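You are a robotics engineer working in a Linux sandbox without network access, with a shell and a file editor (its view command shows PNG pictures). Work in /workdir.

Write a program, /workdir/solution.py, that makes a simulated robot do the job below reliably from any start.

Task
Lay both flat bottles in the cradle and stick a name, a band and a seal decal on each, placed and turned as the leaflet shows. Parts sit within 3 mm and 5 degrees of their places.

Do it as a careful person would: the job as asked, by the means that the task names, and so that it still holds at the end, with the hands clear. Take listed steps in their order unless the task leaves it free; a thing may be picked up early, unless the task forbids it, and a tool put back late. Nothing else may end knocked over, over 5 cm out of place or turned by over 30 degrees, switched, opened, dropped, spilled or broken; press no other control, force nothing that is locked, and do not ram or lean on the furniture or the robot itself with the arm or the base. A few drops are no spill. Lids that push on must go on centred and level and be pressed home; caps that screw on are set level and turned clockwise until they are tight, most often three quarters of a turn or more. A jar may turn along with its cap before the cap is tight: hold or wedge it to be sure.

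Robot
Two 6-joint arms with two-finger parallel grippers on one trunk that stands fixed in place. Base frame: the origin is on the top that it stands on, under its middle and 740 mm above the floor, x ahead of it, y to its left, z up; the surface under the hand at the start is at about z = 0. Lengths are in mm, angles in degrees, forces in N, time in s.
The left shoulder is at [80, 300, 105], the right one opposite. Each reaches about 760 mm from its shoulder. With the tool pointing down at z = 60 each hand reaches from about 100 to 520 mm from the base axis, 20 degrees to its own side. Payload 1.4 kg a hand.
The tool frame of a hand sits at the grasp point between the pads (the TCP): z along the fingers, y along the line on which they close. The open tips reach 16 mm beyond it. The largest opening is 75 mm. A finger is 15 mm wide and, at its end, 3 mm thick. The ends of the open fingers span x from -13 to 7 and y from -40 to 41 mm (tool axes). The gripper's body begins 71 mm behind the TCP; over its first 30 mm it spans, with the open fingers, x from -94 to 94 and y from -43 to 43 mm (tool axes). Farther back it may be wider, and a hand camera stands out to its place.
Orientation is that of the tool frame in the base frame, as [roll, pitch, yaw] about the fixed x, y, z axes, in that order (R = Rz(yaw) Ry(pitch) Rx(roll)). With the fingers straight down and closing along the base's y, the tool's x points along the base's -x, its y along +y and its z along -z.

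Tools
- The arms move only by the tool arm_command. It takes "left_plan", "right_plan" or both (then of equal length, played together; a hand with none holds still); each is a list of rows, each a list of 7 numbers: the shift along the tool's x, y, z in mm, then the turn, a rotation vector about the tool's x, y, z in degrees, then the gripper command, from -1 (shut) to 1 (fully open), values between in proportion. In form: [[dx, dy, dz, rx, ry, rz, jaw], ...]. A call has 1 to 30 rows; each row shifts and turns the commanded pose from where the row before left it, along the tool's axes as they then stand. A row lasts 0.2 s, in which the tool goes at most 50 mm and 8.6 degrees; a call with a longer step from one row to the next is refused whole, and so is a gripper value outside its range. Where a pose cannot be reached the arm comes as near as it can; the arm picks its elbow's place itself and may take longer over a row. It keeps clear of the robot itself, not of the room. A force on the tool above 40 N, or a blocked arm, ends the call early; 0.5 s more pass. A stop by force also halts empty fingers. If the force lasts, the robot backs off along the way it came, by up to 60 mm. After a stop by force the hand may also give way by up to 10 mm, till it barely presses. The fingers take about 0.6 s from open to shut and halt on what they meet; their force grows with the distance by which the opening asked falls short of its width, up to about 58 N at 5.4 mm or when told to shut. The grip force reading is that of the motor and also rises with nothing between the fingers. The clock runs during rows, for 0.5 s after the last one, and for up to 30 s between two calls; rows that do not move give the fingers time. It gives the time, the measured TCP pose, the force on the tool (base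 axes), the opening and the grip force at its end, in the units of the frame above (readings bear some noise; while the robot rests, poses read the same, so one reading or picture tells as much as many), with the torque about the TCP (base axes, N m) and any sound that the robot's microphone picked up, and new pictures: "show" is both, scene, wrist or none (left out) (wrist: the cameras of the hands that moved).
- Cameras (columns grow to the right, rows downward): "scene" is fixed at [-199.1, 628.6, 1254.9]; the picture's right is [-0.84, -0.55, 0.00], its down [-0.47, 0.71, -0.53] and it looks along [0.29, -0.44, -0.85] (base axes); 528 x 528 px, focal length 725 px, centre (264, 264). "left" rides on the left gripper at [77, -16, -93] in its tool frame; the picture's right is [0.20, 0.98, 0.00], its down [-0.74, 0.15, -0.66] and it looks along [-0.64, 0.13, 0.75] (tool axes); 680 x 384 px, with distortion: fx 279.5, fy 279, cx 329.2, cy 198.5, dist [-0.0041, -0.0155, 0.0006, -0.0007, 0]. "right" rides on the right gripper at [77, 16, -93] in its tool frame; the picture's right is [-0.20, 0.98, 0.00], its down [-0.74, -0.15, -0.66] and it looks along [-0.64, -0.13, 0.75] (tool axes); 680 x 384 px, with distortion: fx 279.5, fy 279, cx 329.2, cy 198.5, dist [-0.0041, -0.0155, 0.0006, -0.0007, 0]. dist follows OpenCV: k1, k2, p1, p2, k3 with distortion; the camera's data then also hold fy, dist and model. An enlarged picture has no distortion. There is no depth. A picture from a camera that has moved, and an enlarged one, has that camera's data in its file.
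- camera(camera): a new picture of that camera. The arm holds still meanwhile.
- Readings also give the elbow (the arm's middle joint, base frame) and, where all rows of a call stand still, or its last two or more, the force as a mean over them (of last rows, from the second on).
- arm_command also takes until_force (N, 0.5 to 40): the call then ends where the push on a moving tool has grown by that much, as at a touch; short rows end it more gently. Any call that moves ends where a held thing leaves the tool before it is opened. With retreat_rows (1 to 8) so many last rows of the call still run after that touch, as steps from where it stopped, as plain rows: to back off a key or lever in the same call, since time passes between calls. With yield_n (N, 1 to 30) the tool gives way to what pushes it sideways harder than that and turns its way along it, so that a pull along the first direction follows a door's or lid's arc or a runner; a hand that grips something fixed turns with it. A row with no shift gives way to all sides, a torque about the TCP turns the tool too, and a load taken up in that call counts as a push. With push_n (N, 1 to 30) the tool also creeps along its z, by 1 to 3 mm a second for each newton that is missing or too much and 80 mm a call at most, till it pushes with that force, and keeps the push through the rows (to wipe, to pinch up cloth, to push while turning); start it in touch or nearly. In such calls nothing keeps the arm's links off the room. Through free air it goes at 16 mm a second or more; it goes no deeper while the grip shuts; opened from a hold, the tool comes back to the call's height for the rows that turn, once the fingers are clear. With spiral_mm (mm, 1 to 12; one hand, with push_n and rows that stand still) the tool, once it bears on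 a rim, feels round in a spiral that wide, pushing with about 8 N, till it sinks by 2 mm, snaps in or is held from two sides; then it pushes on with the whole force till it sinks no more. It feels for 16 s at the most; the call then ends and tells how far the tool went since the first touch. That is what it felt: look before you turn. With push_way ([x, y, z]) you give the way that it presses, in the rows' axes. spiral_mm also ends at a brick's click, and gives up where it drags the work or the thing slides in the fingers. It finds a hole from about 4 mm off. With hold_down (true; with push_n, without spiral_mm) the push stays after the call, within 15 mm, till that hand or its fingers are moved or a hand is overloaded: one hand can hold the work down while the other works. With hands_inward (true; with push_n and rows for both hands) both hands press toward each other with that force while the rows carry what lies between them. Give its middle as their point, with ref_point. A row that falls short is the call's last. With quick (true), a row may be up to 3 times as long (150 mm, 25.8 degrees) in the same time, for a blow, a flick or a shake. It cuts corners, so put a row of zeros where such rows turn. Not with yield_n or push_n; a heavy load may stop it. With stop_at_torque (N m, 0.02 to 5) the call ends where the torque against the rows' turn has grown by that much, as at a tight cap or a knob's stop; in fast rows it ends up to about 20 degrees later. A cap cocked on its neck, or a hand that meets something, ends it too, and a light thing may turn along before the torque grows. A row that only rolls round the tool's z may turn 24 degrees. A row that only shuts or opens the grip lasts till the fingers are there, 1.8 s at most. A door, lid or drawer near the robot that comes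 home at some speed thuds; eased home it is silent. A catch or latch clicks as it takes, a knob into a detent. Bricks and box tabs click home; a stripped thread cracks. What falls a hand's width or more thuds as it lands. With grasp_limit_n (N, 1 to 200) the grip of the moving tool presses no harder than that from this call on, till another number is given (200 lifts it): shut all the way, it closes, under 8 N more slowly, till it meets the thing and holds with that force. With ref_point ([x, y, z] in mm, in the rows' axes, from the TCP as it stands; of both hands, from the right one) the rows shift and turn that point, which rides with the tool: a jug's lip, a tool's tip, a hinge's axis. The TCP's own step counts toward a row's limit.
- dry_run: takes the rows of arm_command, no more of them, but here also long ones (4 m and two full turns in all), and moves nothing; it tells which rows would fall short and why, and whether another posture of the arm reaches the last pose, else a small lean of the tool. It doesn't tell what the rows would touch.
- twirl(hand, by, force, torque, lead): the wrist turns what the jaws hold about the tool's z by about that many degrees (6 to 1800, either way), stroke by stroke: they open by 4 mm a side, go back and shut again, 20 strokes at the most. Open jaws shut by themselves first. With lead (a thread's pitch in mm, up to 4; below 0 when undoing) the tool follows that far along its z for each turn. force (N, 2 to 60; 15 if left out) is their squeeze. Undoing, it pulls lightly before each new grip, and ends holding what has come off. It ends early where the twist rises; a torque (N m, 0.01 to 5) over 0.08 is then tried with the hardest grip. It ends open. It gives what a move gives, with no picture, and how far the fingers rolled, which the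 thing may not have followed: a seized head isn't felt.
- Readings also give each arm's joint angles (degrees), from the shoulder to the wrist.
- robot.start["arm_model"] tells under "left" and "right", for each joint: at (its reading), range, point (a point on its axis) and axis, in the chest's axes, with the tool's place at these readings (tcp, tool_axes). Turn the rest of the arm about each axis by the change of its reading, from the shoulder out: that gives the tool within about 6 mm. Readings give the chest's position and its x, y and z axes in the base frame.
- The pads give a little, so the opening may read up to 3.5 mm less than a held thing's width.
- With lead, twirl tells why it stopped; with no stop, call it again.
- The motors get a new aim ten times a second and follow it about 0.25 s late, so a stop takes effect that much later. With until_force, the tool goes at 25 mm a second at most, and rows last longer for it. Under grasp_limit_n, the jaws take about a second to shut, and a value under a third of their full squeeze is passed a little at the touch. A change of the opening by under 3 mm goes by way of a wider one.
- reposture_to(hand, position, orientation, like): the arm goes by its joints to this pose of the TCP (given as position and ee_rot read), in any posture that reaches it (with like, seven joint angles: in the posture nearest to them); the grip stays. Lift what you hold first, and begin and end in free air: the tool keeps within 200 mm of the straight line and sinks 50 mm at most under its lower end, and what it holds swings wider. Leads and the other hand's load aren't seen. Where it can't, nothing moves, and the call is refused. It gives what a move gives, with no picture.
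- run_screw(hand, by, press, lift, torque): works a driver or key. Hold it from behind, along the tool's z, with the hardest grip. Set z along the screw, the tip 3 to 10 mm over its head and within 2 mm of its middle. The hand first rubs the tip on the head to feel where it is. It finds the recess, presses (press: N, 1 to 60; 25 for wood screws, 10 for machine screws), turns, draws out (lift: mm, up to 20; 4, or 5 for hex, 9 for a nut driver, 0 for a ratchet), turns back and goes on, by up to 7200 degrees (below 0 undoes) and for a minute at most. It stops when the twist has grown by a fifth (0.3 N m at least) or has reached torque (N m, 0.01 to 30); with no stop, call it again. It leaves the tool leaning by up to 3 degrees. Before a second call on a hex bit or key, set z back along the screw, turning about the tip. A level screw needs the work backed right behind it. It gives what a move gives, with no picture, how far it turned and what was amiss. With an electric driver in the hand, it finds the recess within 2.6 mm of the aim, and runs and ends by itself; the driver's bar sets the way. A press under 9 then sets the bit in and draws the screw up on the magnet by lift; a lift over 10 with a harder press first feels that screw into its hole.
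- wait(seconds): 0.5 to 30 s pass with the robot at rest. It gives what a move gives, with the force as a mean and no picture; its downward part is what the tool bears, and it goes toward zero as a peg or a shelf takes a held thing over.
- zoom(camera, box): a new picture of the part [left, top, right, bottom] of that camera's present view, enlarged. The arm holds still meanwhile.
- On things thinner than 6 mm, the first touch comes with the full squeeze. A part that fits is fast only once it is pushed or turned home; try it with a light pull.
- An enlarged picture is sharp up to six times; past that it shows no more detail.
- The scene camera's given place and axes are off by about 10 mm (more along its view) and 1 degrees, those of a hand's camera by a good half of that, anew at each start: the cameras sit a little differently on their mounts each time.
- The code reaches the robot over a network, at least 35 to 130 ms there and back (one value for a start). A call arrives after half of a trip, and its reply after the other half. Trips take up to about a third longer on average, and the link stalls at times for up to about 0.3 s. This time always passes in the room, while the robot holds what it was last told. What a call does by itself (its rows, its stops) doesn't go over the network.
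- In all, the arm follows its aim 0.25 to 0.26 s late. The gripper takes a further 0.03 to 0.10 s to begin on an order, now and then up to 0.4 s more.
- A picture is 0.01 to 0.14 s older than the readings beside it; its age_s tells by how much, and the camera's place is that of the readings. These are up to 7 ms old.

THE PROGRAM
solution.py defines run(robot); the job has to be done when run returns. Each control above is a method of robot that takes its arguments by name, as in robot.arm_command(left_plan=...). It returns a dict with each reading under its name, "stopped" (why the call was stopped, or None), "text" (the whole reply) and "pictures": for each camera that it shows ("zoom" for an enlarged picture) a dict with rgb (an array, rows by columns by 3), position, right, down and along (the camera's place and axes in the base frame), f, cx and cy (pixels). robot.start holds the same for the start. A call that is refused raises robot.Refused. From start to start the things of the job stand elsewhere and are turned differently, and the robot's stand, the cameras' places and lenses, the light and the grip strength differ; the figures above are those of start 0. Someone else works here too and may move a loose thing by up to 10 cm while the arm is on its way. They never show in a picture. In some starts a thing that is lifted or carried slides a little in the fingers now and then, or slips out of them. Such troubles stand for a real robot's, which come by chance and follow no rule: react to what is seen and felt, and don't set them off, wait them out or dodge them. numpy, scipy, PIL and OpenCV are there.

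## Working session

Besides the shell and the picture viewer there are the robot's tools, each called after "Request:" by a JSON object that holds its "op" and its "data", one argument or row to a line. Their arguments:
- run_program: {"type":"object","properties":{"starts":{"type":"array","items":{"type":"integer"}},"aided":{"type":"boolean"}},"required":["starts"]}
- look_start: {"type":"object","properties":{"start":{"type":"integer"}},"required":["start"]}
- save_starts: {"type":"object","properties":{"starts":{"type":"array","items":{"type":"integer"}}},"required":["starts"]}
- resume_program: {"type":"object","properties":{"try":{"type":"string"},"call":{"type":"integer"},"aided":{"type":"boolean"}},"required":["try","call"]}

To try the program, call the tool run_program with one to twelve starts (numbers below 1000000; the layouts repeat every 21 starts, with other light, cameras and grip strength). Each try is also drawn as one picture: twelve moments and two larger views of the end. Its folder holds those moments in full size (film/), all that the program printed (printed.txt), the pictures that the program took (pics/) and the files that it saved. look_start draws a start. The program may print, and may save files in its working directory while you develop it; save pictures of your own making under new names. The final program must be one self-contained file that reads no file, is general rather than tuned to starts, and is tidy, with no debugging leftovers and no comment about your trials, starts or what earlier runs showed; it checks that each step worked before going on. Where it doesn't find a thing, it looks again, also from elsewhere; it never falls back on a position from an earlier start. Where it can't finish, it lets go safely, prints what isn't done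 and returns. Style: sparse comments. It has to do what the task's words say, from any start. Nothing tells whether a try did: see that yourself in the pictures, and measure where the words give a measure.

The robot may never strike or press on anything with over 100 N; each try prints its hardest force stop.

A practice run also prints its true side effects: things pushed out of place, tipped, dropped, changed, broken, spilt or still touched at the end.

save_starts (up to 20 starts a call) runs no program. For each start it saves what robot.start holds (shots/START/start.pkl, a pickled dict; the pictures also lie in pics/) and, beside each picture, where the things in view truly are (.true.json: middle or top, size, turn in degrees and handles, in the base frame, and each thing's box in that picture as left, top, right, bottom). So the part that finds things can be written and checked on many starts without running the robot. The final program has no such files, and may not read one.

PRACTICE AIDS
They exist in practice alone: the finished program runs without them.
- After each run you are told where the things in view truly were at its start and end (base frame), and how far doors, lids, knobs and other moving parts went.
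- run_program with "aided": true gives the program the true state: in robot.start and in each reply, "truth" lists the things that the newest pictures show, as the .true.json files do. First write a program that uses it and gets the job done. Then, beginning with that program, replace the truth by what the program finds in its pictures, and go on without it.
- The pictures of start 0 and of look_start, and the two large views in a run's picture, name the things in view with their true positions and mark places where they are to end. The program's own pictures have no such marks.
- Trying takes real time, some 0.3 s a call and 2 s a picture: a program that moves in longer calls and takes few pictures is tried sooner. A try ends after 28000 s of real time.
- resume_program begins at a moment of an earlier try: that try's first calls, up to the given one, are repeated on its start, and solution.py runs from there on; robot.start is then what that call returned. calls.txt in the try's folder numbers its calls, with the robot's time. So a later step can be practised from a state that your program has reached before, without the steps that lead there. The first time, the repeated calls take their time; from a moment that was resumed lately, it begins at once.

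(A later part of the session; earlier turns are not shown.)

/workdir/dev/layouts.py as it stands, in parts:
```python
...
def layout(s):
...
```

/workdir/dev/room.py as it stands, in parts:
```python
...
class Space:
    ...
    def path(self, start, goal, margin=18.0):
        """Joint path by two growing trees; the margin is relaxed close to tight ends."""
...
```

```bash
cd /workdir && cat dev/edge.py dev/things.py dev/belief.py
```

```text
def colour_map(view, name):
    """A picture in which things of the named colour are high."""
    if name not in view.maps:
        r, g, b = np.moveaxis(view.rgb.astype(np.float32), 2, 0)
        view.maps[name] = cv2.GaussianBlur({
            "blue": lambda: b - 0.5 * (r + g),
            "red": lambda: r - 0.5 * (g + b),
            "warm": lambda: r - b,
            "green": lambda: g,
            "white": lambda: np.minimum(np.minimum(r, g), b),
            "dark": lambda: -(r + g + b) / 3,
        }[name](), (0, 0), 0.6)
    return view.maps[name]


def block(x0, x1, y0, y1, z0, z1=None):
    zs = (z0,) if z1 is None else (z0, z1)
    return np.array([(x, y, z) for z in zs for x, y in ((x0, y0), (x1, y0), (x1, y1), (x0, y1))], float)


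def outline(view, C, corners, spacing=4.0):
    """Points on the silhouette of a convex solid: corner pairs, fractions and outward normals in the picture."""
    P = apply(C, corners)
    if P[:, 2].min() < 8:
        return None
    xy = P[:, :2] / P[:, 2:]
    hull = cv2.convexHull(xy.astype(np.float32), returnPoints=False).ravel()
    i, j = hull, np.roll(hull, -1)
    run = np.r_[0, np.cumsum(np.linalg.norm(xy[j] - xy[i], axis=1) * view.f[0])]
    at = np.arange(spacing / 2, run[-1], max(spacing, run[-1] / 400))
    if len(at) < 3:
        return None
    k = np.searchsorted(run, at) - 1
    i, j, s = i[k], j[k], (at - run[k]) / (run[k + 1] - run[k])
    t = s * P[i, 2] / (s * P[i, 2] + (1 - s) * P[j, 2])
    Q = P[i] + (P[j] - P[i]) * t[:, None]
    uv = view.pixel(Q)
    d = view.pixel(Q + (P[j] - P[i]) * 1e-3) - uv
    normal = np.c_[d[:, 1], -d[:, 0]] / (np.linalg.norm(d, axis=1)[:, None] + 1e-12)
    keep = view.inside(uv, 3) & ((Q[:, :2] ** 2).sum(1) < 2.4 * Q[:, 2] ** 2)
    return i[keep], j[keep], t[keep], normal[keep]


def hidden(eye, points, boxes, grow=0.0):
    """Which points lie behind one of the boxes, seen from the eye."""
    out = np.zeros(len(points), bool)
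    for T, half in boxes:
        a = (eye - T[:3, 3]) @ T[:3, :3]
        d = (points - T[:3, 3]) @ T[:3, :3] - a
        d = np.where(np.abs(d) < 1e-9, 1e-9, d)
        t0, t1 = (-half - grow - a) / d, (half + grow - a) / d
        enter, leave = np.minimum(t0, t1).max(1), np.maximum(t0, t1).min(1)
        out |= (enter < leave) & (leave > 0) & (enter < 1 - 1.5 / np.linalg.norm(d, axis=1))
    return out


def find_edges(img, uv, normal, reach, least):
    """Offsets along the normals to where the picture falls most steeply, with how steeply."""
    steps = np.arange(-reach - 2, reach + 2.01, 0.5)
    along = np.c_[-normal[:, 1], normal[:, 0]]
    line = uv[:, None] + normal[:, None] * steps[None, :, None]
    profile = sum(sample(img, line + along[:, None] * k) for k in (-1, 0, 1)) / 3
    fall = (profile[:, :-4] - profile[:, 4:] + profile[:, 1:-3] - profile[:, 3:-1]) / 1.5
    steps = steps[2:-2]
    peak = (fall[:, 1:-1] >= fall[:, :-2]) & (fall[:, 1:-1] >= fall[:, 2:])
    k = np.argmax(fall[:, 1:-1] * peak * np.exp(-0.7 * (steps[1:-1] / reach) ** 2), axis=1) + 1
    n = np.arange(len(uv))
    a, b, c = fall[n, k - 1], fall[n, k], fall[n, k + 1]
    offset = steps[k] + 0.25 * np.clip((a - c) / np.minimum(a - 2 * b + c, -1e-6), -1, 1)
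    return offset, np.where(peak[n, k - 1] & (b > least), b, 0.0)


BLADE = np.array([(7, 0, 16), (7, 3, 16), (-6, 0, 16), (-6, 3, 16), (8, 0, -66), (8, 19, -66), (-60, 0, -50),
                  (-88, 0, -66), (-88, 19, -66)], float)


def finger_mask(view, mount, gap, pad=3.0):
    """Where the hand's own fingers and rail stand in its picture."""
    mask = np.zeros(view.rgb.shape[:2], np.uint8)
    parts = [(BLADE + (0, gap / 2, 0)) * (1, s, 1) for s in (1, -1)]
    for corners in parts + [block(-90, 10, -gap / 2 - 22, gap / 2 + 22, -80, -62)]:
        P = apply(inv(mount), corners)
        uv = P[:, :2] / np.maximum(P[:, 2:], 5) * view.f + view.c
        cv2.fillConvexPoly(mask, cv2.convexHull(np.clip(uv, -9000, 9000).astype(np.int32)), 1)
    size = 2 * int(pad * view.f[0] / 130) + 1
    return cv2.dilate(mask, np.ones((size, size), np.uint8)).astype(np.float32)


# ---------------------------------------------------------------- the things of the job (mm, in their own frames)

BED_Y, BED_Z, FEEDER_Z, FEEDER_EDGE = 68.0, 24.0, 75.3, -40.7
# decal: length along the feeder's x, width, centre on the feeder, centre along the bottle, turn on the bottle
DECALS = {"name": (60.0, 22.0, (-32.5, 3.0), -21.0, 0.0), "band": (44.0, 22.0, (-38.5, 44.0), -67.0, -90.0),
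          "seal": (38.0, 32.0, (-38.5, -42.0), 30.0, -90.0)}


def decal_shape(kind):
    a, b = DECALS[kind][0] / 2, DECALS[kind][1] / 2
    return np.array([(a, 0, 0), (0, b, 0), (-a, 0, 0), (0, -b, 0)]) if kind == "seal" else block(-a, a, -b, b, 0)


def cradle_solids():
    beds = [("cradle", block(-82.4, 51.6, s * BED_Y - 29.2, s * BED_Y + 29.2, 18, BED_Z), "blue", 10) for s in (1, -1)]
    return beds + [("cradle", block(-96, 92.2, -112.1, 112.1, 0, 4), "dark", 12)]


def feeder_solids(hand, kinds):
    key = ("feeder", hand)
    return [(key, block(FEEDER_EDGE, 38.6, -64, 64, 75), "white", 25)] + [
        (key, decal_shape(k) + (*DECALS[k][2], FEEDER_Z), "warm", 20) for k in kinds]


# ---------------------------------------------------------------- where things and hands truly are

MASSES = [(1, (0, 0, 130), 1.3), (2, (-50, 0, 125), 1.0), (3, (-40, 0, 60), 0.45), (4, (0, 0, 0), 0.4),
          (5, (5, 0, 85), 0.7)]


def gravity_torque(hand, q):
    F, s = link_frames(hand, q), SIDE[hand]
    axes = [-s * F[0][:3, 2], F[1][:3, 1], F[2][:3, 1], F[3][:3, 1], -s * F[4][:3, 0], -s * F[5][:3, 2]]
    torque = np.zeros(6)
    for k, centre, mass in MASSES:
        p = apply(F[k], centre)
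        for j in range(k + 1):
            d = p - F[j][:3, 3]
            torque[j] += 0.00981 * mass * (d[0] * axes[j][1] - d[1] * axes[j][0])
    return torque


class Stance:
    """An arm as its motors read it; `lag` is command less reading."""

    def __init__(self, hand, q, lag=np.zeros(6), gap=75.0):
        self.hand, self.q, self.gap = hand, q, gap
        self.load, self.push = gravity_torque(hand, q), np.tanh(lag / 0.2)


class Belief:
    """Kalman filter over the arms' errors, the cameras' mounts and the places of things."""

    def __init__(self, mounts):
        self.mounts, self.at, self.level = mounts, {}, {}
        self.x, self.P = np.zeros(0), np.zeros((0, 0))
        for h in SIDE:
            self.set((h, "base"), (4, 4, 4, 0.9, 0.9, 0.9))
            self.set((h, "joint"), (1.2, 0.8, 1.0, 1.3, 1.3, 1.3))
            self.set((h, "sag"), (0.01, 0.06, 0.08, 0.3, 0.4, 0.4), (0, 0.06, 0.05, 0.4, 0.4, 0.4))
            self.set((h, "play"), (0.06,) * 6, (-0.14, -0.05, -0.04, -0.06, -0.05, -0.07))
            self.set((h, "mount"), (3.5, 3.5, 5, 0.6, 0.6, 0.6))
            self.set((h, "now"), (0.1,) * 6)
        self.set("scene", (10, 10, 22, 1, 1, 1))

    def set(self, key, sigma, value=0.0):
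        if key not in self.at:
            n = len(self.x)
            self.at[key] = np.arange(n, n + len(sigma))
            self.x, self.P = np.pad(self.x, (0, len(sigma))), np.pad(self.P, (0, len(sigma)))
        i = self.at[key]
        self.x[i], self.P[i], self.P[:, i] = value, 0, 0
        self.P[i, i] = np.square(sigma)

    def loosen(self, key, sigma):
        i = self.at[key]
        self.P[i, i] += np.square(sigma)

    def moved(self, hand, degrees):
        """The part of an arm's error that no model covers fades as the arm moves."""
        i, keep = self.at[hand, "now"], math.exp(-degrees / 25) * 0.9
        self.x[i] *= keep
        self.P[i] *= keep
        self.P[:, i] *= keep
        self.P[i, i] += 0.1 ** 2 * (1 - keep ** 2)

    def base(self, hand, x):
        foot = pose(None, (60, 300 * SIDE[hand], 0))
        return foot @ twist(x[self.at[hand, "base"]]) @ inv(foot)

    def bias(self, st, x):
        part = {k: x[self.at[st.hand, k]] for k in ("joint", "sag", "play", "now")}
        return part["joint"] + part["now"] + part["sag"] * st.load + part["play"] * st.push

    def tool(self, st, x=None):
        x = self.x if x is None else x
        return self.base(st.hand, x) @ forward(st.hand, st.q + self.bias(st, x))

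    def joints(self, hand, T):
        """Readings at which the tool is truly at T."""
        q = inverse(hand, inv(self.base(hand, self.x)) @ T)
        return None if q is None else q - self.bias(Stance(hand, q), self.x)

    def mount(self, hand, x=None):
        return self.mounts[hand] @ twist((self.x if x is None else x)[self.at[hand, "mount"]])

    def camera(self, view, x=None):
        x = self.x if x is None else x
        if view.stance is None:
            return view.told @ twist(x[self.at["scene"]])
        return self.tool(view.stance, x) @ self.mount(view.stance.hand, x)

    def thing(self, key, x=None):
        return flat_pose(*(self.x if x is None else x)[self.at[key]], self.level.get(key, 0.0))

    def camera_states(self, view):
        if view.stance is None:
            return self.at["scene"]
        return np.concatenate([self.at[view.stance.hand, k] for k in ("base", "joint", "sag", "play", "mount", "now")])

    def seen_from(self, view, key, x):
        return inv(self.camera(view, x)) @ self.thing(key, x)

    def slope(self, view, key):
        """How a thing's pose in the camera's frame changes with the state."""
        J = np.zeros((6, len(self.x)))
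        back = inv(self.seen_from(view, key, self.x))
        for i in np.r_[self.camera_states(view), self.at[key]]:
            x = self.x.copy()
            x[i] += 0.01
            D = self.seen_from(view, key, x) @ back
            J[:, i] = np.r_[D[:3, 3], D[2, 1], D[0, 2], D[1, 0]] / 0.01
        return J

    def observe(self, view, x, solids, boxes, reach):
        """Edge points of the solids near where state x puts them."""
        C, found, tried = self.camera(view, x), [], 0
        for key, corners, colour, least in solids:
            T = self.thing(key, x)
            o = outline(view, inv(C) @ T, corners, view.spacing)
            if o is None or not len(o[0]):
                continue
            i, j, t, normal = o
            p = corners[i] + (corners[j] - corners[i]) * t[:, None]
            uv = view.pixel(apply(inv(C) @ T, p))
            ok = ~hidden(C[:3, 3], apply(T, p), boxes(key, colour, x))
            if view.mask is not None:
                ok &= sample(view.mask, uv) < 0.5
            if not ok.any():
                continue
            offset, steep = find_edges(colour_map(view, colour), uv[ok], normal[ok], reach, least)
            good = steep > 0
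            tried += ok.sum()
            found.append((key, p[ok][good], normal[ok][good], (uv[ok] + normal[ok] * offset[:, None])[good], ok.sum()))
        return found

    def misfit(self, view, x, found, slopes):
        C, rs, Js = inv(self.camera(view, x)), [np.zeros(0)], [np.zeros((0, len(x)))]
        for key, p, normal, uv, _ in found:
            Q = apply(C @ self.thing(key, x), p)
            g = np.c_[normal, -(normal * Q[:, :2]).sum(1) / Q[:, 2]] * view.f[0] / Q[:, 2:]
            rs.append(((view.pixel(Q) - uv) * normal).sum(1))
            Js.append(np.c_[g, np.cross(Q, g)] @ slopes[key])
        return np.concatenate(rs), np.concatenate(Js)

    def fit(self, view, solids, boxes, reach, x=None, slopes=None):
        slopes = slopes or {k: self.slope(view, k) for k in {s[0] for s in solids}}
        info, x = np.linalg.inv(self.P), (self.x if x is None else x).copy()
        while True:
            found = self.observe(view, x, solids, boxes, reach)
            for scale in (reach / 2.5, reach / 4, reach / 5):
                r, J = self.misfit(view, x, found, slopes)
                w = 1 / (1 + (r / scale) ** 2) ** 1.5 / (2.5 * scale) ** 2
                H = info + J.T @ (J * w[:, None])
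                x -= np.linalg.solve(H, J.T @ (w * r) + info @ (x - self.x))
            if reach <= 2.5:
                break
            reach = max(2.5, reach * 0.6)
        r, _ = self.misfit(view, x, found, slopes)
        hits, k = {}, 0
        for key, p, _, _, tried in found:
            hits[key] = hits.get(key, 0) + np.array([(np.abs(r[k:k + len(p)]) < 1.0).sum(), tried])
            k += len(p)
        return x, np.linalg.inv(H), hits, (x - self.x) @ info @ (x - self.x), found, r
```

```bash
cd /workdir && cat dev/rig1.py dev/layouts.py dev/load.py; cat tmp/exp.py | head -80
```

```text
def read_pose(r, hand):
    return pose(Rotation.from_euler("xyz", r[hand + "_ee_rot"], degrees=True).as_matrix(), r[hand + "_position"])


def read_q(r, hand):
    q = np.delete(np.array(r[hand + "_joint angles"], float), 2)
    other = inverse(hand, read_pose(r, hand))
    return q if other is None or np.abs(other - q).max() > 0.5 else (q + other) / 2


def pinch_rotation(heading, pitch, skew, flip):
    R = rot("z", heading) @ rot("y", pitch) @ np.array([[0, 0, 1], [1, 0, 0], [0, 1, 0.0]]) @ rot("y", skew)
    return R @ rot("z", 180) if flip else R


TIP = np.array([0.5, 0, 16.0])
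MOUNT_R = {}
for h_, s_ in SIDE.items():
    u_, _, vt_ = np.linalg.svd(np.array([[0.2026 * s_, -0.7385, -0.6432], [0.9793, 0.1526 * s_, 0.1332 * s_], [0, -0.6568, 0.7541]]))
    MOUNT_R[h_] = pose(u_ @ vt_, (77.4, -16 * s_, -92.5))


class Rig:
    def __init__(self, robot, state=None):
        self.robot, self.r = robot, robot.start
        self.cmd = {h: read_pose(self.r, h) for h in SIDE}
        self.gap = {h: self.r[h + "_finger_gap"] for h in SIDE}
        self.belief = Belief(MOUNT_R)
        self.leaflet = None
        self.left_on = {h: ["name", "band", "seal"] for h in SIDE}
        self.log = []

    def q(self, h):
        return read_q(self.r, h)

    def stance(self, h):
        return Stance(h, self.q(h), inverse(h, self.cmd[h]) - self.q(h), self.r[h + "_finger_gap"])

    def tool(self, h):
        return self.belief.tool(self.stance(h))

    def boxes(self):
        T = self.belief.thing
        B = [box(T("cradle"), (-96, -112, 0), (92, 112, 44)), box(T("cradle"), (138, -60, 0), (162, 60, 56)),
             box(np.eye(4), (490, -700, 0), (700, 700, 72))]
        for h in SIDE:
            B.append(box(T(("feeder", h)), (-61, -66, 72), (41, 66, 76)))
            B.append(box(T(("feeder", h)), (-41, -66, 0), (41, 66, 76)))
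            B.append(box(T(("bottle", h)), (-87, -29, 0), (87, 29, 34)))
        B.append(box(self.leaflet @ pose(rot("y", 27), (-96, 0, 0)), (0, -210, -20), (100, 210, 300)))
        return B

    def screens(self, key, colour, x):
        T, B = self.belief.thing, [box(np.eye(4), (-45, -45, 0), (45, 45, 90))]
        for h in SIDE:
            B.append(box(T(("feeder", h), x), (-39, -64, 0), (39, 64, 74)))
            if colour != "warm":
                for k in self.left_on[h]:
                    a, b, (cx, cy) = DECALS[k][:3]
                    B.append(box(T(("feeder", h), x), (cx - a / 2 - 1, cy - b / 2 - 1, 77), (cx + a / 2 + 1, cy + b / 2 + 1, 77.5)))
        for s in (1, -1):
            for t in (1, -1):
                for c in (40, -72):
                    B.append(box(T("cradle", x), (c - 8, 68 * s + 33 * t - 3, 0), (c + 8, 68 * s + 33 * t + 3, 40)))
            B.append(box(T("cradle", x), (-91, 68 * s - 22, 0), (-85, 68 * s + 22, 40)))
        return B

    def space(self, h, gap=None):
        o = OTHER[h]
        return Space(h, self.boxes(), arm_balls(o, self.q(o), hand_balls(self.gap[o])), hand_balls(self.gap[h] if gap is None else gap))

    def send(self, h, poses, gap=None, **kw):
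        if gap is not None:
            self.gap[h] = gap
        rows, q0 = [], self.q(h)
        for T in poses:
            rows.append([*untwist(inv(self.cmd[h]) @ T), min(1.0, self.gap[h] / 37.5 - 1)])
            self.cmd[h] = T
        for k in range(0, len(rows), 30):
            self.r = self.robot.arm_command(**{h + "_plan": [[float(x) for x in r] for r in rows[k:k + 30]]}, **(kw if k + 30 >= len(rows) else {}))
            if self.r["stopped"]:
                print("STOPPED", self.r["stopped"])
                self.cmd[h] = read_pose(self.r, h)
                break
        self.belief.moved(h, np.abs(self.q(h) - q0).max())
        return self.r

    def aim(self, h, T):
        return forward(h, self.belief.joints(h, T))

    def line(self, h, Ts, mm=20, deg=6, **kw):
        A, poses = self.cmd[h], []
        for T in (Ts if isinstance(Ts, list) else [Ts]):
            B = self.aim(h, T)
            v = untwist(inv(A) @ B)
            n = int(max(np.linalg.norm(v[:3]) / mm, np.linalg.norm(v[3:]) / deg)) + 1
            poses += [A @ twist(v * k / n) for k in range(1, n + 1)]
            A = B
        return self.send(h, poses, **kw)

    def settle(self, h, T, tol=0.8, tries=6, point=TIP):
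        for n in range(tries):
            now = self.tool(h)
            miss = apply(T, point) - apply(now, point)
            if np.linalg.norm(miss) < tol:
                break
            if np.linalg.norm(miss) > 15:
                break
            want = pose(now[:3, :3], now[:3, 3] + miss)
            d = self.belief.joints(h, want) - self.belief.joints(h, now)
            q, cmd = self.q(h), inverse(h, self.cmd[h])
            lag = cmd - q
            band = np.array([0.25, 0.55, 0.45, 0.55, 0.35, 0.35])
            lead = np.where(d * lag > 0, np.maximum(np.abs(lag), band * 0.8), band * 0.8) * np.sign(d)
            self.send(h, [forward(h, np.where(np.abs(d) > 0.06, q + d + lead, cmd))] * 2)
        miss = apply(T, point) - apply(self.tool(h), point)
        print("  settle", n, miss.round(1))
        return miss

    def travel(self, h, goal, **kw):
        start = inverse(h, self.cmd[h])
        way = self.space(h).path(start, goal)
        if way is None:
            raise RuntimeError("no path")
        poses = []
        for a, b in zip(way, way[1:]):
            n = int(np.abs(b - a).max() / 8) + 1
            while True:
                Ts = [forward(h, a + (b - a) * k / n) for k in range(n + 1)]
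                v = np.array([untwist(inv(A) @ B) for A, B in zip(Ts, Ts[1:])])
                if np.linalg.norm(v[:, :3], axis=1).max() < 35 and np.linalg.norm(v[:, 3:], axis=1).max() < 8.2:
                    break
                n += 1
            poses += Ts[1:]
        return self.send(h, poses + poses[-1:], **kw)

    def shoot(self, h):
        v = View(self.robot.camera(camera=h)["pictures"][h], self.stance(h))
        v.mask = finger_mask(v, self.belief.mount(h), v.stance.gap, 5)
        return v

    def look(self, h, reach=8, solids=None):
        v = self.shoot(h)
        solids = solids or cradle_solids() + sum((feeder_solids(k, [d for d in self.left_on[k] if d != "seal"]) for k in SIDE), [])
        before = self.tool(h)
        x, P, hits, chi, found, r = self.belief.fit(v, solids, self.screens, reach)
        self.belief.x, self.belief.P = x, P
        print("look", h, {k: a.tolist() for k, a in hits.items()}, round(chi, 1), (apply(self.tool(h), TIP) - apply(before, TIP)).round(1))
        return v

    def view_pose(self, h, target, dist, rng, clear=28, near=True):
        best, sp, q0 = None, self.space(h), self.q(h)
        for _ in range(600):
            R = rot("z", rng.uniform(-180, 180)) @ rot("y", 180 - rng.uniform(0, 50)) @ rot("z", rng.uniform(-180, 180))
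            d = R @ MOUNT_R[h][:3, :3] @ np.array([0, -0.33, 0.94])
            if d[2] > -0.75:
                continue
            q = inverse(h, pose(R, target - d * dist - R @ MOUNT_R[h][:3, 3]))
            if joint_room(q) < 5:
                continue
            cost = np.abs(q - q0).max() + 60 * d[2] if near else rng.random()
            if (best is None or cost < best[0]) and sp.clearance(q) > clear:
                best = cost, q
        return best[1]

    def zoom(self, cam, P, half):
        if cam == "scene":
            v = View(self.scene)
        else:
            v = View(self.robot.start["pictures"][cam] if "pictures" in self.robot.start and cam in self.robot.start["pictures"] else self.pic0[cam], self.stance(cam))
        Q = apply(inv(self.belief.camera(v)), P)
        u, w = v.pixel(Q)
        a = half * v.f[0] / Q[2]
        b = a * v.size[0] / v.size[1]
        return self.robot.zoom(camera=cam, box=[int(max(0, u - b)), int(max(0, w - a)), int(min(v.size[0], u + b)), int(min(v.size[1], w + a))])


def setup_truth(rig, truth):
    B = rig.belief
    y0 = [t for t in truth if t["name"] == "decal squeegee"][0]["centre"][1]
    B.set("cradle", (0.3, 0.3, 0.1), (165, y0, 0))
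    for t in truth:
        h = "left" if t["centre"][1] > y0 else "right"
        v = (t["centre"][0], t["centre"][1], t["yaw"] + 90)
        if t["name"] == "decal feeder":
            B.set(("feeder", h), (0.4, 0.4, 0.4), v)
        if t["name"] == "flat red bottle":
            B.set(("bottle", h), (0.4, 0.4, 0.4), v)
        if t["name"] == "leaflet":
            rig.leaflet = flat_pose(*v)
    rig.scene = rig.robot.start["pictures"]["scene"]
    rig.pic0 = rig.robot.start["pictures"]


def save_state(rig, name):
    import pickle
    d = dict(rig.__dict__)
    d.pop("robot")
    d["belief"] = dict(rig.belief.__dict__)
    pickle.dump(d, open(name + ".pkl", "wb"))


def load_state(rig, path):
    import pickle
    d = pickle.load(open(path, "rb")) if isinstance(path, str) else pickle.loads(path)
    rig.belief.__dict__.update(d.pop("belief"))
    rig.__dict__.update(d)


def watch(rig, h, target, direction, dist, clear=20, avoid=None):
    rng = np.random.default_rng(0)
    best, sp = None, rig.space(h)
    if avoid is not None:
        sp.fixed = np.r_[sp.fixed, avoid]
    direction = np.array(direction, float) / np.linalg.norm(direction)
    for _ in range(3000):
        d = direction + rng.normal(size=3) * 0.15
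        d /= np.linalg.norm(d)
        a = MOUNT_R[h][:3, :3] @ np.array([rng.uniform(-0.5, 0.5), rng.uniform(-0.45, -0.3), 1])
        a /= np.linalg.norm(a)
        R = Rotation.from_rotvec(d * rng.uniform(-np.pi, np.pi)).as_matrix() @ Rotation.align_vectors([d], [a])[0].as_matrix()
        dd = dist * rng.uniform(0.9, 1.3)
        q = rig.belief.joints(h, pose(R, target - d * dd - R @ MOUNT_R[h][:3, 3]))
        if joint_room(q) < 5:
            continue
        cost = np.linalg.norm(d - direction) + dd / dist * 0.3
        if (best is None or cost < best[0]) and sp.clearance(q) > clear:
            best = cost, q
    return best[1]


def tip_pose(F, x, y, z, pitch, skew=0, flip=0):
    R = pinch_rotation(0, pitch, skew, flip)
    return F @ pose(R, np.array([x, y, z]) - R @ TIP)


def bow(pitch, end):
    """Reach and height, per unit length, of a strip clamped at `pitch` whose end is pushed up to the slope `end`."""
    if end >= pitch:
        return math.cos(math.radians(pitch)), math.sin(math.radians(pitch))
    u = (np.arange(60) + 0.5) / 60
    angle = np.radians(end + (pitch - end) * u * u)
    ds = u / np.sqrt(np.sin(angle) - math.sin(math.radians(end)))
    return (ds * np.cos(angle)).sum() / ds.sum(), (ds * np.sin(angle)).sum() / ds.sum()
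import json
import functools
@functools.cache
def layout(s):
    T={}
    for c in ['scene','left','right']:
        for t in json.load(open(f'/workdir/shots/{s}/pics/000_{c}.true.json'))['things']:
            T[(t['name'],tuple(t['centre']))]=t
    L={'y0':{2:-60}.get(s)}
    for (n,c),t in T.items():
        if n=='decal squeegee': L['y0']=c[1]
    for (n,c),t in T.items():
        h='left' if c[1]>L['y0'] else 'right'
        if n=='decal feeder': L['feeder',h]=(c[0],c[1],t['yaw']+90)
        if n=='flat red bottle': L['bottle',h]=(c[0],c[1],t['yaw']+90)
        if n=='leaflet': L['leaflet']=(c[0],c[1],t['yaw']+90)
        for k in ('name','band','seal'):
            if n.endswith(k+' decal'): L[k,h]=c[:2]
    return L
import sys,os
def load(*names):
    g={}
    exec(compile('\n'.join(open(f'/workdir/dev/{n}.py').read() for n in names),'sol','exec'),g)
    g['np'].set_printoptions(precision=2,suppress=True,linewidth=170)
    return g
def run(robot):
    import pickle
    np.set_printoptions(precision=2,suppress=True,linewidth=170)
    rig=Rig(robot); log={}
    q0=np.array([45,15,85,70,90,0.])
    def go(qs,tag):
        rows={h:[] for h in SIDE}
        for h in SIDE:
            for q in qs:
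                T=forward(h,q); rows[h].append([float(x) for x in untwist(inv(rig.cmd[h])@T)]+[1.0]); rig.cmd[h]=T
        rig.r=robot.arm_command(left_plan=rows['left'],right_plan=rows['right'])
        if 'reach' in rig.r['text']: print(rig.r['text'])
        log.setdefault(tag,[]).append([qs[-1],rig.q('left'),rig.q('right')])
    q0=np.array([5,10,80,70,90,0.])
    rows={}
    for h in SIDE: rig.send(h,[forward(h,rig.q(h)+(q0-rig.q(h))*k/8) for k in range(1,9)])
    rng=np.random.default_rng(0); u=np.array([1,1,-1,1,1,1.])
    for s in (1,-1):
        for rate,n in ((1.0,2),(0.4,5),(2.0,1)):
            for k in range(3):
                e=q0+rng.uniform(-.3,.3,6)
                go([e-s*u*2.0]*2+[e-s*u*rate*(n-1-i) for i in range(n)],('app',s,rate))
    e=q0.copy()
    go([e-u*2.0]*2+[e-u,e],'step')
    for k in range(10):
        e=e+u*0.1; go([e],'step')
    for k in range(14):
        e=e-u*0.15; go([e],'back')
    for k in range(4):
        e=q0+rng.uniform(-.3,.3,6)
        go([e+u*a for a in (1.6,-1.3,1.05,-0.85,0.7,-0.55,0.4,-0.3,0.2,0)],'dither')
    pickle.dump(log,open('log.pkl','wb'))
```

View /workdir/start0/pics/000_scene.png

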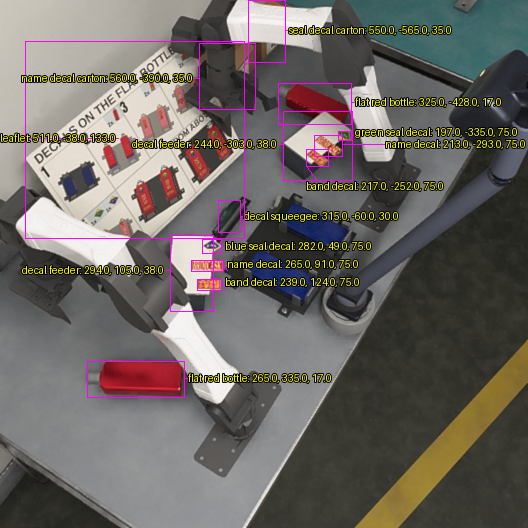

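```bash
cd /workdir && ls runs/002_start1 runs/002_start1/pics runs/004_start3/pics pics | head -120; cat tmp/exp_pinch.py; cat tmp/d6.py
```

```text
pics:

runs/002_start1:
pics

runs/002_start1/pics:
000_left.json
000_left.png
000_right.json
000_right.png
000_scene.json
000_scene.png

runs/004_start3/pics:
000_left.json
000_left.png
000_right.json
000_right.png
000_scene.json
000_scene.png
054_left.json
054_left.png
056_left.json
056_left.png
057_left.json
057_left.png
058_left.json
058_left.png
059_left.json
059_left.png
060_left.json
060_left.png
061_zoom.json
061_zoom.png
062_zoom.json
062_zoom.png
def run(robot):
    np.set_printoptions(precision=2,suppress=True,linewidth=170)
    rig=Rig(robot); load_state(rig,'/workdir/runs/010_start4/s1.pkl'); B=rig.belief
    h,o='left','right'
    F=B.thing(('feeder',h)); al=55
    P=lambda x,z,a=al: tip_pose(F,x,3,z,a)
    for T in (P(-75,95),P(-52,75)): print(B.joints(h,T),rig.space(h,20).clearance(B.joints(h,T),False))
    rig.send(h,[rig.cmd[h]],gap=22)
    rig.travel(h,B.joints(h,P(-78,95))); rig.look(h)
    tg=apply(F,(-45,3,85))
    rig.travel(o,watch(rig,o,tg,(0.1,1,-0.3),260)); rig.look(o)
    Z=lambda: rig.zoom(o,tg,38)
    rig.line(h,P(-72,76)); rig.settle(h,P(-72,76)); rig.look(h); Z()
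    rig.line(h,P(-52,76),mm=5); rig.settle(h,P(-52,76)); Z(); rig.zoom(h,tg-(0,0,10),35)
    save_state(rig,'s2')
    rig.send(h,[rig.cmd[h]],gap=12); Z()
    r=rig.send(h,[rig.cmd[h]],gap=0); Z(); print(r['text'])
    for x,z in ((-49,83),(-42,93),(-32,105),(-25,120),(-25,140)):
        r=rig.line(h,P(x,z),mm=4); print(x,z,apply(inv(F)@rig.tool(h),TIP),r[h+'_ft_force'],r[h+'_finger_gap']); Z()
    rig.shoot(h)
    save_state(rig,'s3')
exec(open('tmp/d5.py').read().split('for s in range(20)')[0])
def why(sp,h,T):
    q=inverse(h,T)
    if q is None: return (-99,'reach')
    jr=np.minimum(q-LIMITS[:,0],LIMITS[:,1]-q)
    room,robot=sp.gaps(q)
    return min((round(jr.min()*2-4),'J%d'%(jr.argmin()+1)),(round(room[:-N_TIP].min()+4),'room%d'%(room[:-N_TIP].argmin()+2)),(round(robot.min()-4),'rob%d'%(robot.argmin()+2)))
ok=why
for s,side,k in ((1,'left','seal'),(3,'left','band'),(5,'right','seal'),(8,'right','name'),(8,'right','band'),(8,'right','seal'),(9,'left','name'),(9,'left','band'),(11,'right','band'),(15,'left','band'),(16,'right','band'),(7,'left','band')):
    L=layout(s); print(s,side,k)
    for h in SIDE:
        sp=Space(h,boxes(L),None,hand_balls(16)); res=[]
        L2=dict(L); L2['feeder',h]=L['feeder',side]; L2['y0']=L['y0']+68*(SIDE[side]-SIDE[h])
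        for fl in (0,1):
            for sk in range(-40,41,10):
                p=max((pick_ok(L2,h,k,al,sk,fl,sp),-al) for al in range(45,96,5))
                q=max((place_ok(L2,h,k,al,sk,fl,sp),-al) for al in range(45,96,5))
                res.append((min(p[0][0],q[0][0]),fl,sk,p,q))
        for r in sorted(res,reverse=True)[:2]: print('   ',h,r)
```

```bash
cd /workdir && python3 -c "
import sys; sys.path.insert(0,'dev')
from layouts import layout
for s in range(20):
    try:
        L=layout(s); print(s,L['y0'],[tuple(round(x) for x in L[k]) for k in (('feeder','left'),('feeder','right'),('bottle','left'),('bottle','right'),'leaflet') if k in L])
    except Exception as e: print(s,e)
"; cat runs/015_start4/printed.txt | head -50; ls runs/015_start4; cat tmp/up.py tmp/grid.py
```

```text
0 -60.0 [(294, 105, 30), (244, -303, -13), (265, 335, 30), (325, -428, 0), (511, -38, -7)]
1 -10.0 [(289, 160, 37), (318, -244, -14), (241, 342, 28), (241, -416, 33), (496, 77, -7)]
2 -60 [(191, 183, -37), (256, -303, 14), (293, 352, 13), (167, -470, 16), (488, -57, 4)]
3 -60.0 [(174, 163, 9), (291, -209, -24), (280, 294, -8), (299, -386, -13), (502, -46, 4)]
4 -60.0 [(229, 176, -4), (299, -232, -7), (314, 345, 12), (270, -455, 19), (512, -58, 3)]
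5 -10.0 [(296, 174, 6), (211, -250, 3), (250, 411, -12), (214, -400, 14), (508, 80, -6)]
6 40.0 [(297, 266, -16), (253, -196, 5), (137, 461, 14), (302, -356, 15), (504, 72, 5)]
7 -60.0 [(140, 148, 35), (264, -287, 37), (345, 309, 31), (247, -464, 29), (485, -1, -7)]
8 40.0 [(277, 193, 11), (156, -208, 1), (241, 347, 25), (356, -270, 26), (448, 37, 1)]
9 -60.0 [(158, 181, -2), (302, -307, -17), (248, 301, 2), (318, -441, -2), (530, -30, 2)]
10 -60.0 [(233, 173, -18), (293, -227, -7), (255, 325, -1), (272, -406, -16), (492, -56, 3)]
11 40.0 [(289, 286, 17), (194, -183, -9), (135, 467, -3), (297, -353, 33), (488, 77, 4)]
12 -60.0 [(305, 176, 18), (313, -222, 9), (271, 341, 22), (115, -485, 11), (530, -24, 1)]
13 40.0 [(271, 241, 32), (323, -128, -12), (129, 470, -16), (279, -267, 7), (513, 109, -1)]
14 40.0 [(334, 247, -1), (237, -196, -13), (120, 464, -19), (324, -354, -2), (507, 36, 1)]
15 -60.0 [(177, 184, 30), (326, -224, -5), (211, 353, -25), (288, -381, -30), (496, -4, -1)]
16 40.0 [(256, 288, -17), (228, -195, -36), (250, 444, -10), (329, -350, -12), (481, 42, -3)]
17 -60.0 [(307, 181, 4), (283, -224, -16), (248, 346, 17), (232, -425, -29), (525, 30, -2)]
18 40.0 [(281, 190, 11), (260, -208, 22), (279, 387, 43), (243, -385, 18), (496, 167, -5)]
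19 40.0 [(300, 204, 30), (188, -151, 28), (229, 364, 8), (302, -304, -4), (516, 125, -1)]
look right {'cradle': [45, 188], ('feeder', 'left'): [33, 51]} 1.0 [-0.5 -0.3 -0.7]
look left {'cradle': [167, 358], ('feeder', 'right'): [0, 13]} 1.3 [-0.4  0.3 -0.5]
  settle 1 [ 0.2 -0.   0.4]
[('name decal', [161.0, 7.0, 91.0], -91.0), ('name decal', [267.0, -225.0, 75.0], -97.0)]
  settle 1 [-0.6 -0.6  1.1]
  settle 1 [ 0.4  0.  -0.8]
  settle 1 [-0.1 -0.9  0.2]
  settle 1 [-0.1 -1.2  2.7]
  settle 1 [ 0.9 -0.9  1.8]
  settle 1 [-0.3 -0.8  1. ]
  settle 1 [-1.2 -1.3  0.1]
calls.txt
film
film.png
pics
printed.txt
s5.pkl
s6.pkl
s7.pkl
solution.py
"""up.py out.png ncols size files... : turn each picture so that world up is up, crop square"""
import sys,json,cv2,numpy as np,os
out,nc,size=sys.argv[1],int(sys.argv[2]),int(sys.argv[3]); tiles=[]
for f in sys.argv[4:]:
    im=cv2.imread(f); j=json.load(open(f[:-4]+'.json'))
    r,d,a=(np.array(j[k]) for k in ('right','down','along'))
    H,W=im.shape[:2]
    ray=a+r*(W/2-j['cx'])/j['f']+d*(H/2-j['cy'])/j['f']
    p=ray*200; q=p+np.array([0,0,1.])
    uv=lambda p:np.array([p@r,p@d])/(p@a)
    u=uv(q)-uv(p); ang=np.degrees(np.arctan2(u[0],-u[1]))
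    s=size/(H*1.25)
    M=cv2.getRotationMatrix2D((W/2,H/2),ang,s); M[:,2]+=(size/2-W/2,size/2-H/2)
    t=cv2.warpAffine(im,M,(size,size),flags=cv2.INTER_AREA)
    t=np.clip(255*(t/255.)**0.75,0,255).astype(np.uint8)
    cv2.putText(t,os.path.basename(f)[:-4],(3,14),0,0.5,(0,255,255),1); tiles.append(t)
while len(tiles)%nc: tiles.append(np.zeros_like(tiles[0]))
cv2.imwrite(out,np.vstack([np.hstack(tiles[i:i+nc]) for i in range(0,len(tiles),nc)]))
import sys,cv2,numpy as np
out=sys.argv[1]; n=int(sys.argv[2]); fs=sys.argv[3:]
ims=[cv2.imread(f) for f in fs]
h=max(i.shape[0] for i in ims); w=max(i.shape[1] for i in ims)
P=[]
for f,i in zip(fs,ims):
    c=np.zeros((h,w,3),np.uint8); c[:i.shape[0],:i.shape[1]]=i
    cv2.putText(c,f.split('/')[-1][:-4],(3,14),0,0.5,(0,255,255),1)
    P.append(c)
while len(P)%n: P.append(np.zeros((h,w,3),np.uint8))
cv2.imwrite(out,np.vstack([np.hstack(P[k:k+n]) for k in range(0,len(P),n)]))
```

```bash
cd /workdir && python3 tmp/up.py tmp/a.png 2 700 runs/004_start3/pics/061_zoom.png runs/004_start3/pics/062_zoom.png; cat tmp/d5.py; sed -n '/^def run/,$p' runs/015_start4/solution.py; sed -n '/^def run/,$p' runs/014_start4/solution.py;  sed -n '/^def run/,$p' runs/010_start4/solution.py
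```

```text
import sys; sys.path.insert(0,'dev')
from load import load; globals().update(load('kin','room','cam','edge','things','belief','rig1'))
from layouts import layout
# place feasibility: lowest pitch for each skew/flip
def boxes(L):
    C=flat_pose(165,L['y0'],0)
    B=[box(C,(-96,-112,0),(92,112,44)),box(C,(138,-60,0),(162,60,56))]
    for h in SIDE:
        F=flat_pose(*L['feeder',h]); B+=[box(F,(-61,-66,72),(41,66,76)),box(F,(-41,-66,0),(41,66,76))]
        B.append(box(C,(-84,68*SIDE[h]-29,26),(61,68*SIDE[h]+29,60)))
    return B
def ok(sp,h,T):
    q=inverse(h,T)
    if joint_room(q)<6: return -99
    room,robot=sp.gaps(q)
    return min(room[:-N_TIP].min()+4,robot.min()-8)
def place_ok(L,h,k,al,sk,fl,sp):
    a,b,_,along,turn=DECALS[k]
    D=flat_pose(168+along,L['y0']+68*SIDE[h],turn); free=a-12
    ca,sa=math.cos(math.radians(al)),math.sin(math.radians(al))
    return min(ok(sp,h,tip_pose(D,x,0,z,al,sk,fl)) for x,z in ((a/2-free*ca,60+free*sa+15),(a/2-free+2,66),(-a/2-12,67)))
def pick_ok(L,h,k,al,sk,fl,sp):
    a,b,(cx,cy),_,_=DECALS[k]; F=flat_pose(*L['feeder',h]); e=cx-a/2
    return min(ok(sp,h,tip_pose(F,x,cy,z,al,sk,fl)) for x,z in ((e+6,76),(e+4,100),(e+16,86),(e+35,125)))
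for s in range(20):
    L=layout(s); line=f"{s:2d} y0={L['y0']:4.0f} "
    for h in SIDE:
        sp=Space(h,boxes(L),None,hand_balls(16))
        for k in DECALS:
            best=None
            for fl in (0,1):
                for sk in (0,10,-10,20,-20,30,-30):
                    p=next((al for al in range(45,96,5) if pick_ok(L,h,k,al,sk,fl,sp)>4),None)
                    if p is None: continue
                    q=next((al for al in range(45,96,5) if place_ok(L,h,k,al,sk,fl,sp)>4),None)
                    if q is None: continue
                    c=max(p,60)+max(q,60)+abs(sk)*0.7+0.1*(p+q)
                    if best is None or c<best[0]: best=(c,fl,sk,p,q)
            line+=f"| {h[0]} {k[:4]} "+("f%d s%3d %d/%d "%best[1:] if best else "-- NONE --    ")
    print(line)
def run(robot):
    np.set_printoptions(precision=2,suppress=True,linewidth=170)
    rig=Rig(robot); load_state(rig,'/workdir/runs/014_start4/s4.pkl'); B=rig.belief
    h,o='left','right'
    rig.left_on[h]=['band','seal']
    F=flat_pose(167.5,8,0); al=60; sa,ca=math.sin(math.radians(al)),math.cos(math.radians(al)); L=46
    P=lambda x,z,g=0: tip_pose(F,x+g/2*sa,0,z+g/2*ca,al)
    tg=apply(F,(-22,0,76))
    goal=B.joints(h,P(9-L*ca,60+L*sa+25))
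    avoid=np.r_[arm_balls(h,goal,hand_balls(20)),arm_balls(h,B.joints(h,P(-40,63)),hand_balls(20))]
    rig.travel(o,watch(rig,o,tg,(-0.15,1,-0.4),220,avoid=avoid)); rig.look(o)
    rig.line(h,pose(None,(0,0,25))@rig.tool(h))
    rig.travel(h,goal); rig.look(h)
    Z=lambda t=tg: rig.zoom(o,t,45)
    T=P(9-L*ca,60+L*sa+5)
    rig.line(h,T,mm=5); rig.settle(h,T); Z(); rig.zoom(h,tg,45)
    print([(t['name'],t['centre'],t['yaw']) for t in robot.camera(camera=o)['truth'] if 'name d' in t['name']])
    save_state(rig,'s5')
    for e in (60,48,35,20,0):
        X,Zh=bow(al,e); T=P(9-L*X,60+L*Zh)
        rig.line(h,T,mm=3); rig.settle(h,T,tol=1,tries=2); Z()
    for z in (10,6):
        T=P(9-L+0.325*z,60+z); rig.line(h,T,mm=3); rig.settle(h,T,tol=1,tries=2); Z()
    save_state(rig,'s6')
    x=9-L+2
    for x,z,g in ((x,66,10),(x-6,66,10),(x-14,66,10),(x-24,72,10)):
        rig.line(h,P(x,z,g),mm=3,gap=g); Z()
    rig.zoom(h,tg,45)
    save_state(rig,'s7')
def run(robot):
    np.set_printoptions(precision=2,suppress=True,linewidth=170)
    rig=Rig(robot); load_state(rig,'/workdir/runs/013_start4/s2.pkl'); B=rig.belief
    h,o='left','right'
    F=B.thing(('feeder',h)); al=65; sa,ca=math.sin(math.radians(al)),math.cos(math.radians(al))
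    P=lambda x,z,g: tip_pose(F,x+g/2*sa,3,z+g/2*ca,al)
    tg=apply(F,(-45,3,88))
    Z=lambda t=tg: rig.zoom(o,t,42)
    for x,z,g in ((-60,66,36),(-57,70,36),(-54,77,36),(-53,77,18),(-53,77,0)):
        rig.line(h,P(x,z,g),mm=3,gap=g); rig.settle(h,P(x,z,g),tol=1.0,tries=3); Z()
        print(rig.r[h+'_finger_gap'],rig.r[h+'_gripper_force'],rig.r[h+'_ft_force'])
    rig.zoom(h,tg-(0,0,10),35)
    save_state(rig,'s3')
    for x,z in ((-49,85),(-42,95),(-32,105),(-22,115),(-22,135)):
        r=rig.line(h,P(x,z,0),mm=4); print(x,z,apply(inv(F)@rig.tool(h),TIP),r[h+'_ft_force'],r[h+'_finger_gap']); Z(apply(F,(-25,3,98)))
    rig.shoot(h)
    rig.zoom(h,apply(rig.tool(h),TIP+(0,0,20)),40)
    save_state(rig,'s4')
def run(robot):
    import os
    print(os.getcwd(), os.listdir('.'), os.path.exists('/workdir/dev'))
    np.set_printoptions(precision=2,suppress=True,linewidth=170)
    rig=Rig(robot); setup_truth(rig,robot.start['truth']); B=rig.belief
    rng=np.random.default_rng(0)
    for h in SIDE:
        for n,(tg,dist) in enumerate([(apply(B.thing(('feeder',h)),(-20,0,75)),200),(apply(B.thing('cradle'),(0,20*SIDE[h],20)),230),(apply(B.thing('cradle'),(0,40*SIDE[h],20)),200),(apply(B.thing(('feeder',h)),(-20,0,75)),160)]):
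            rig.travel(h,rig.view_pose(h,tg,dist,rng,near=n!=2)); rig.look(h,28 if n<2 else 14)
    print(B.x)
    for h in SIDE:
        T=B.thing(('bottle',h))@pose(rot('y',180),(-12,0,60))
        rig.travel(h,B.joints(h,T)); rig.look(h)
        T=T@pose(None,(0,0,38)); rig.line(h,T); rig.settle(h,T,1.5); rig.shoot(h)
        r=rig.send(h,[rig.cmd[h]],gap=0); print(r[h+'_finger_gap'],r[h+'_gripper_force'])
        G=inv(rig.tool(h))@B.thing(('bottle',h))
        rig.line(h,T@pose(None,(0,0,-100))); rig.shoot(h)
        B.level['bottle',h]=24; B.set(('bottle',h),(1,1,1),(168,B.x[B.at['cradle']][1]+68*SIDE[h],0))
        T=B.thing(('bottle',h))@inv(G)
        rig.gap[h]=58; sp=rig.space(h); rig.gap[h]=0
        up=pose(None,(0,0,75))@T
        rig.travel(h,B.joints(h,up)); rig.look(h)
        rig.line(h,pose(None,(0,0,25))@T); rig.settle(h,pose(None,(0,0,25))@T); rig.shoot(h)
        r=rig.line(h,pose(None,(0,0,-1))@T,mm=6); print(rig.tool(h)[:3,3]-T[:3,3],r[h+'_ft_force'])
        rig.send(h,[rig.cmd[h]],gap=75)
        rig.line(h,up); rig.shoot(h)
        rig.travel(h,rig.view_pose(h,apply(B.thing(('feeder',h)),(-20,0,75)),200,rng))
    save_state(rig,'s1')
```

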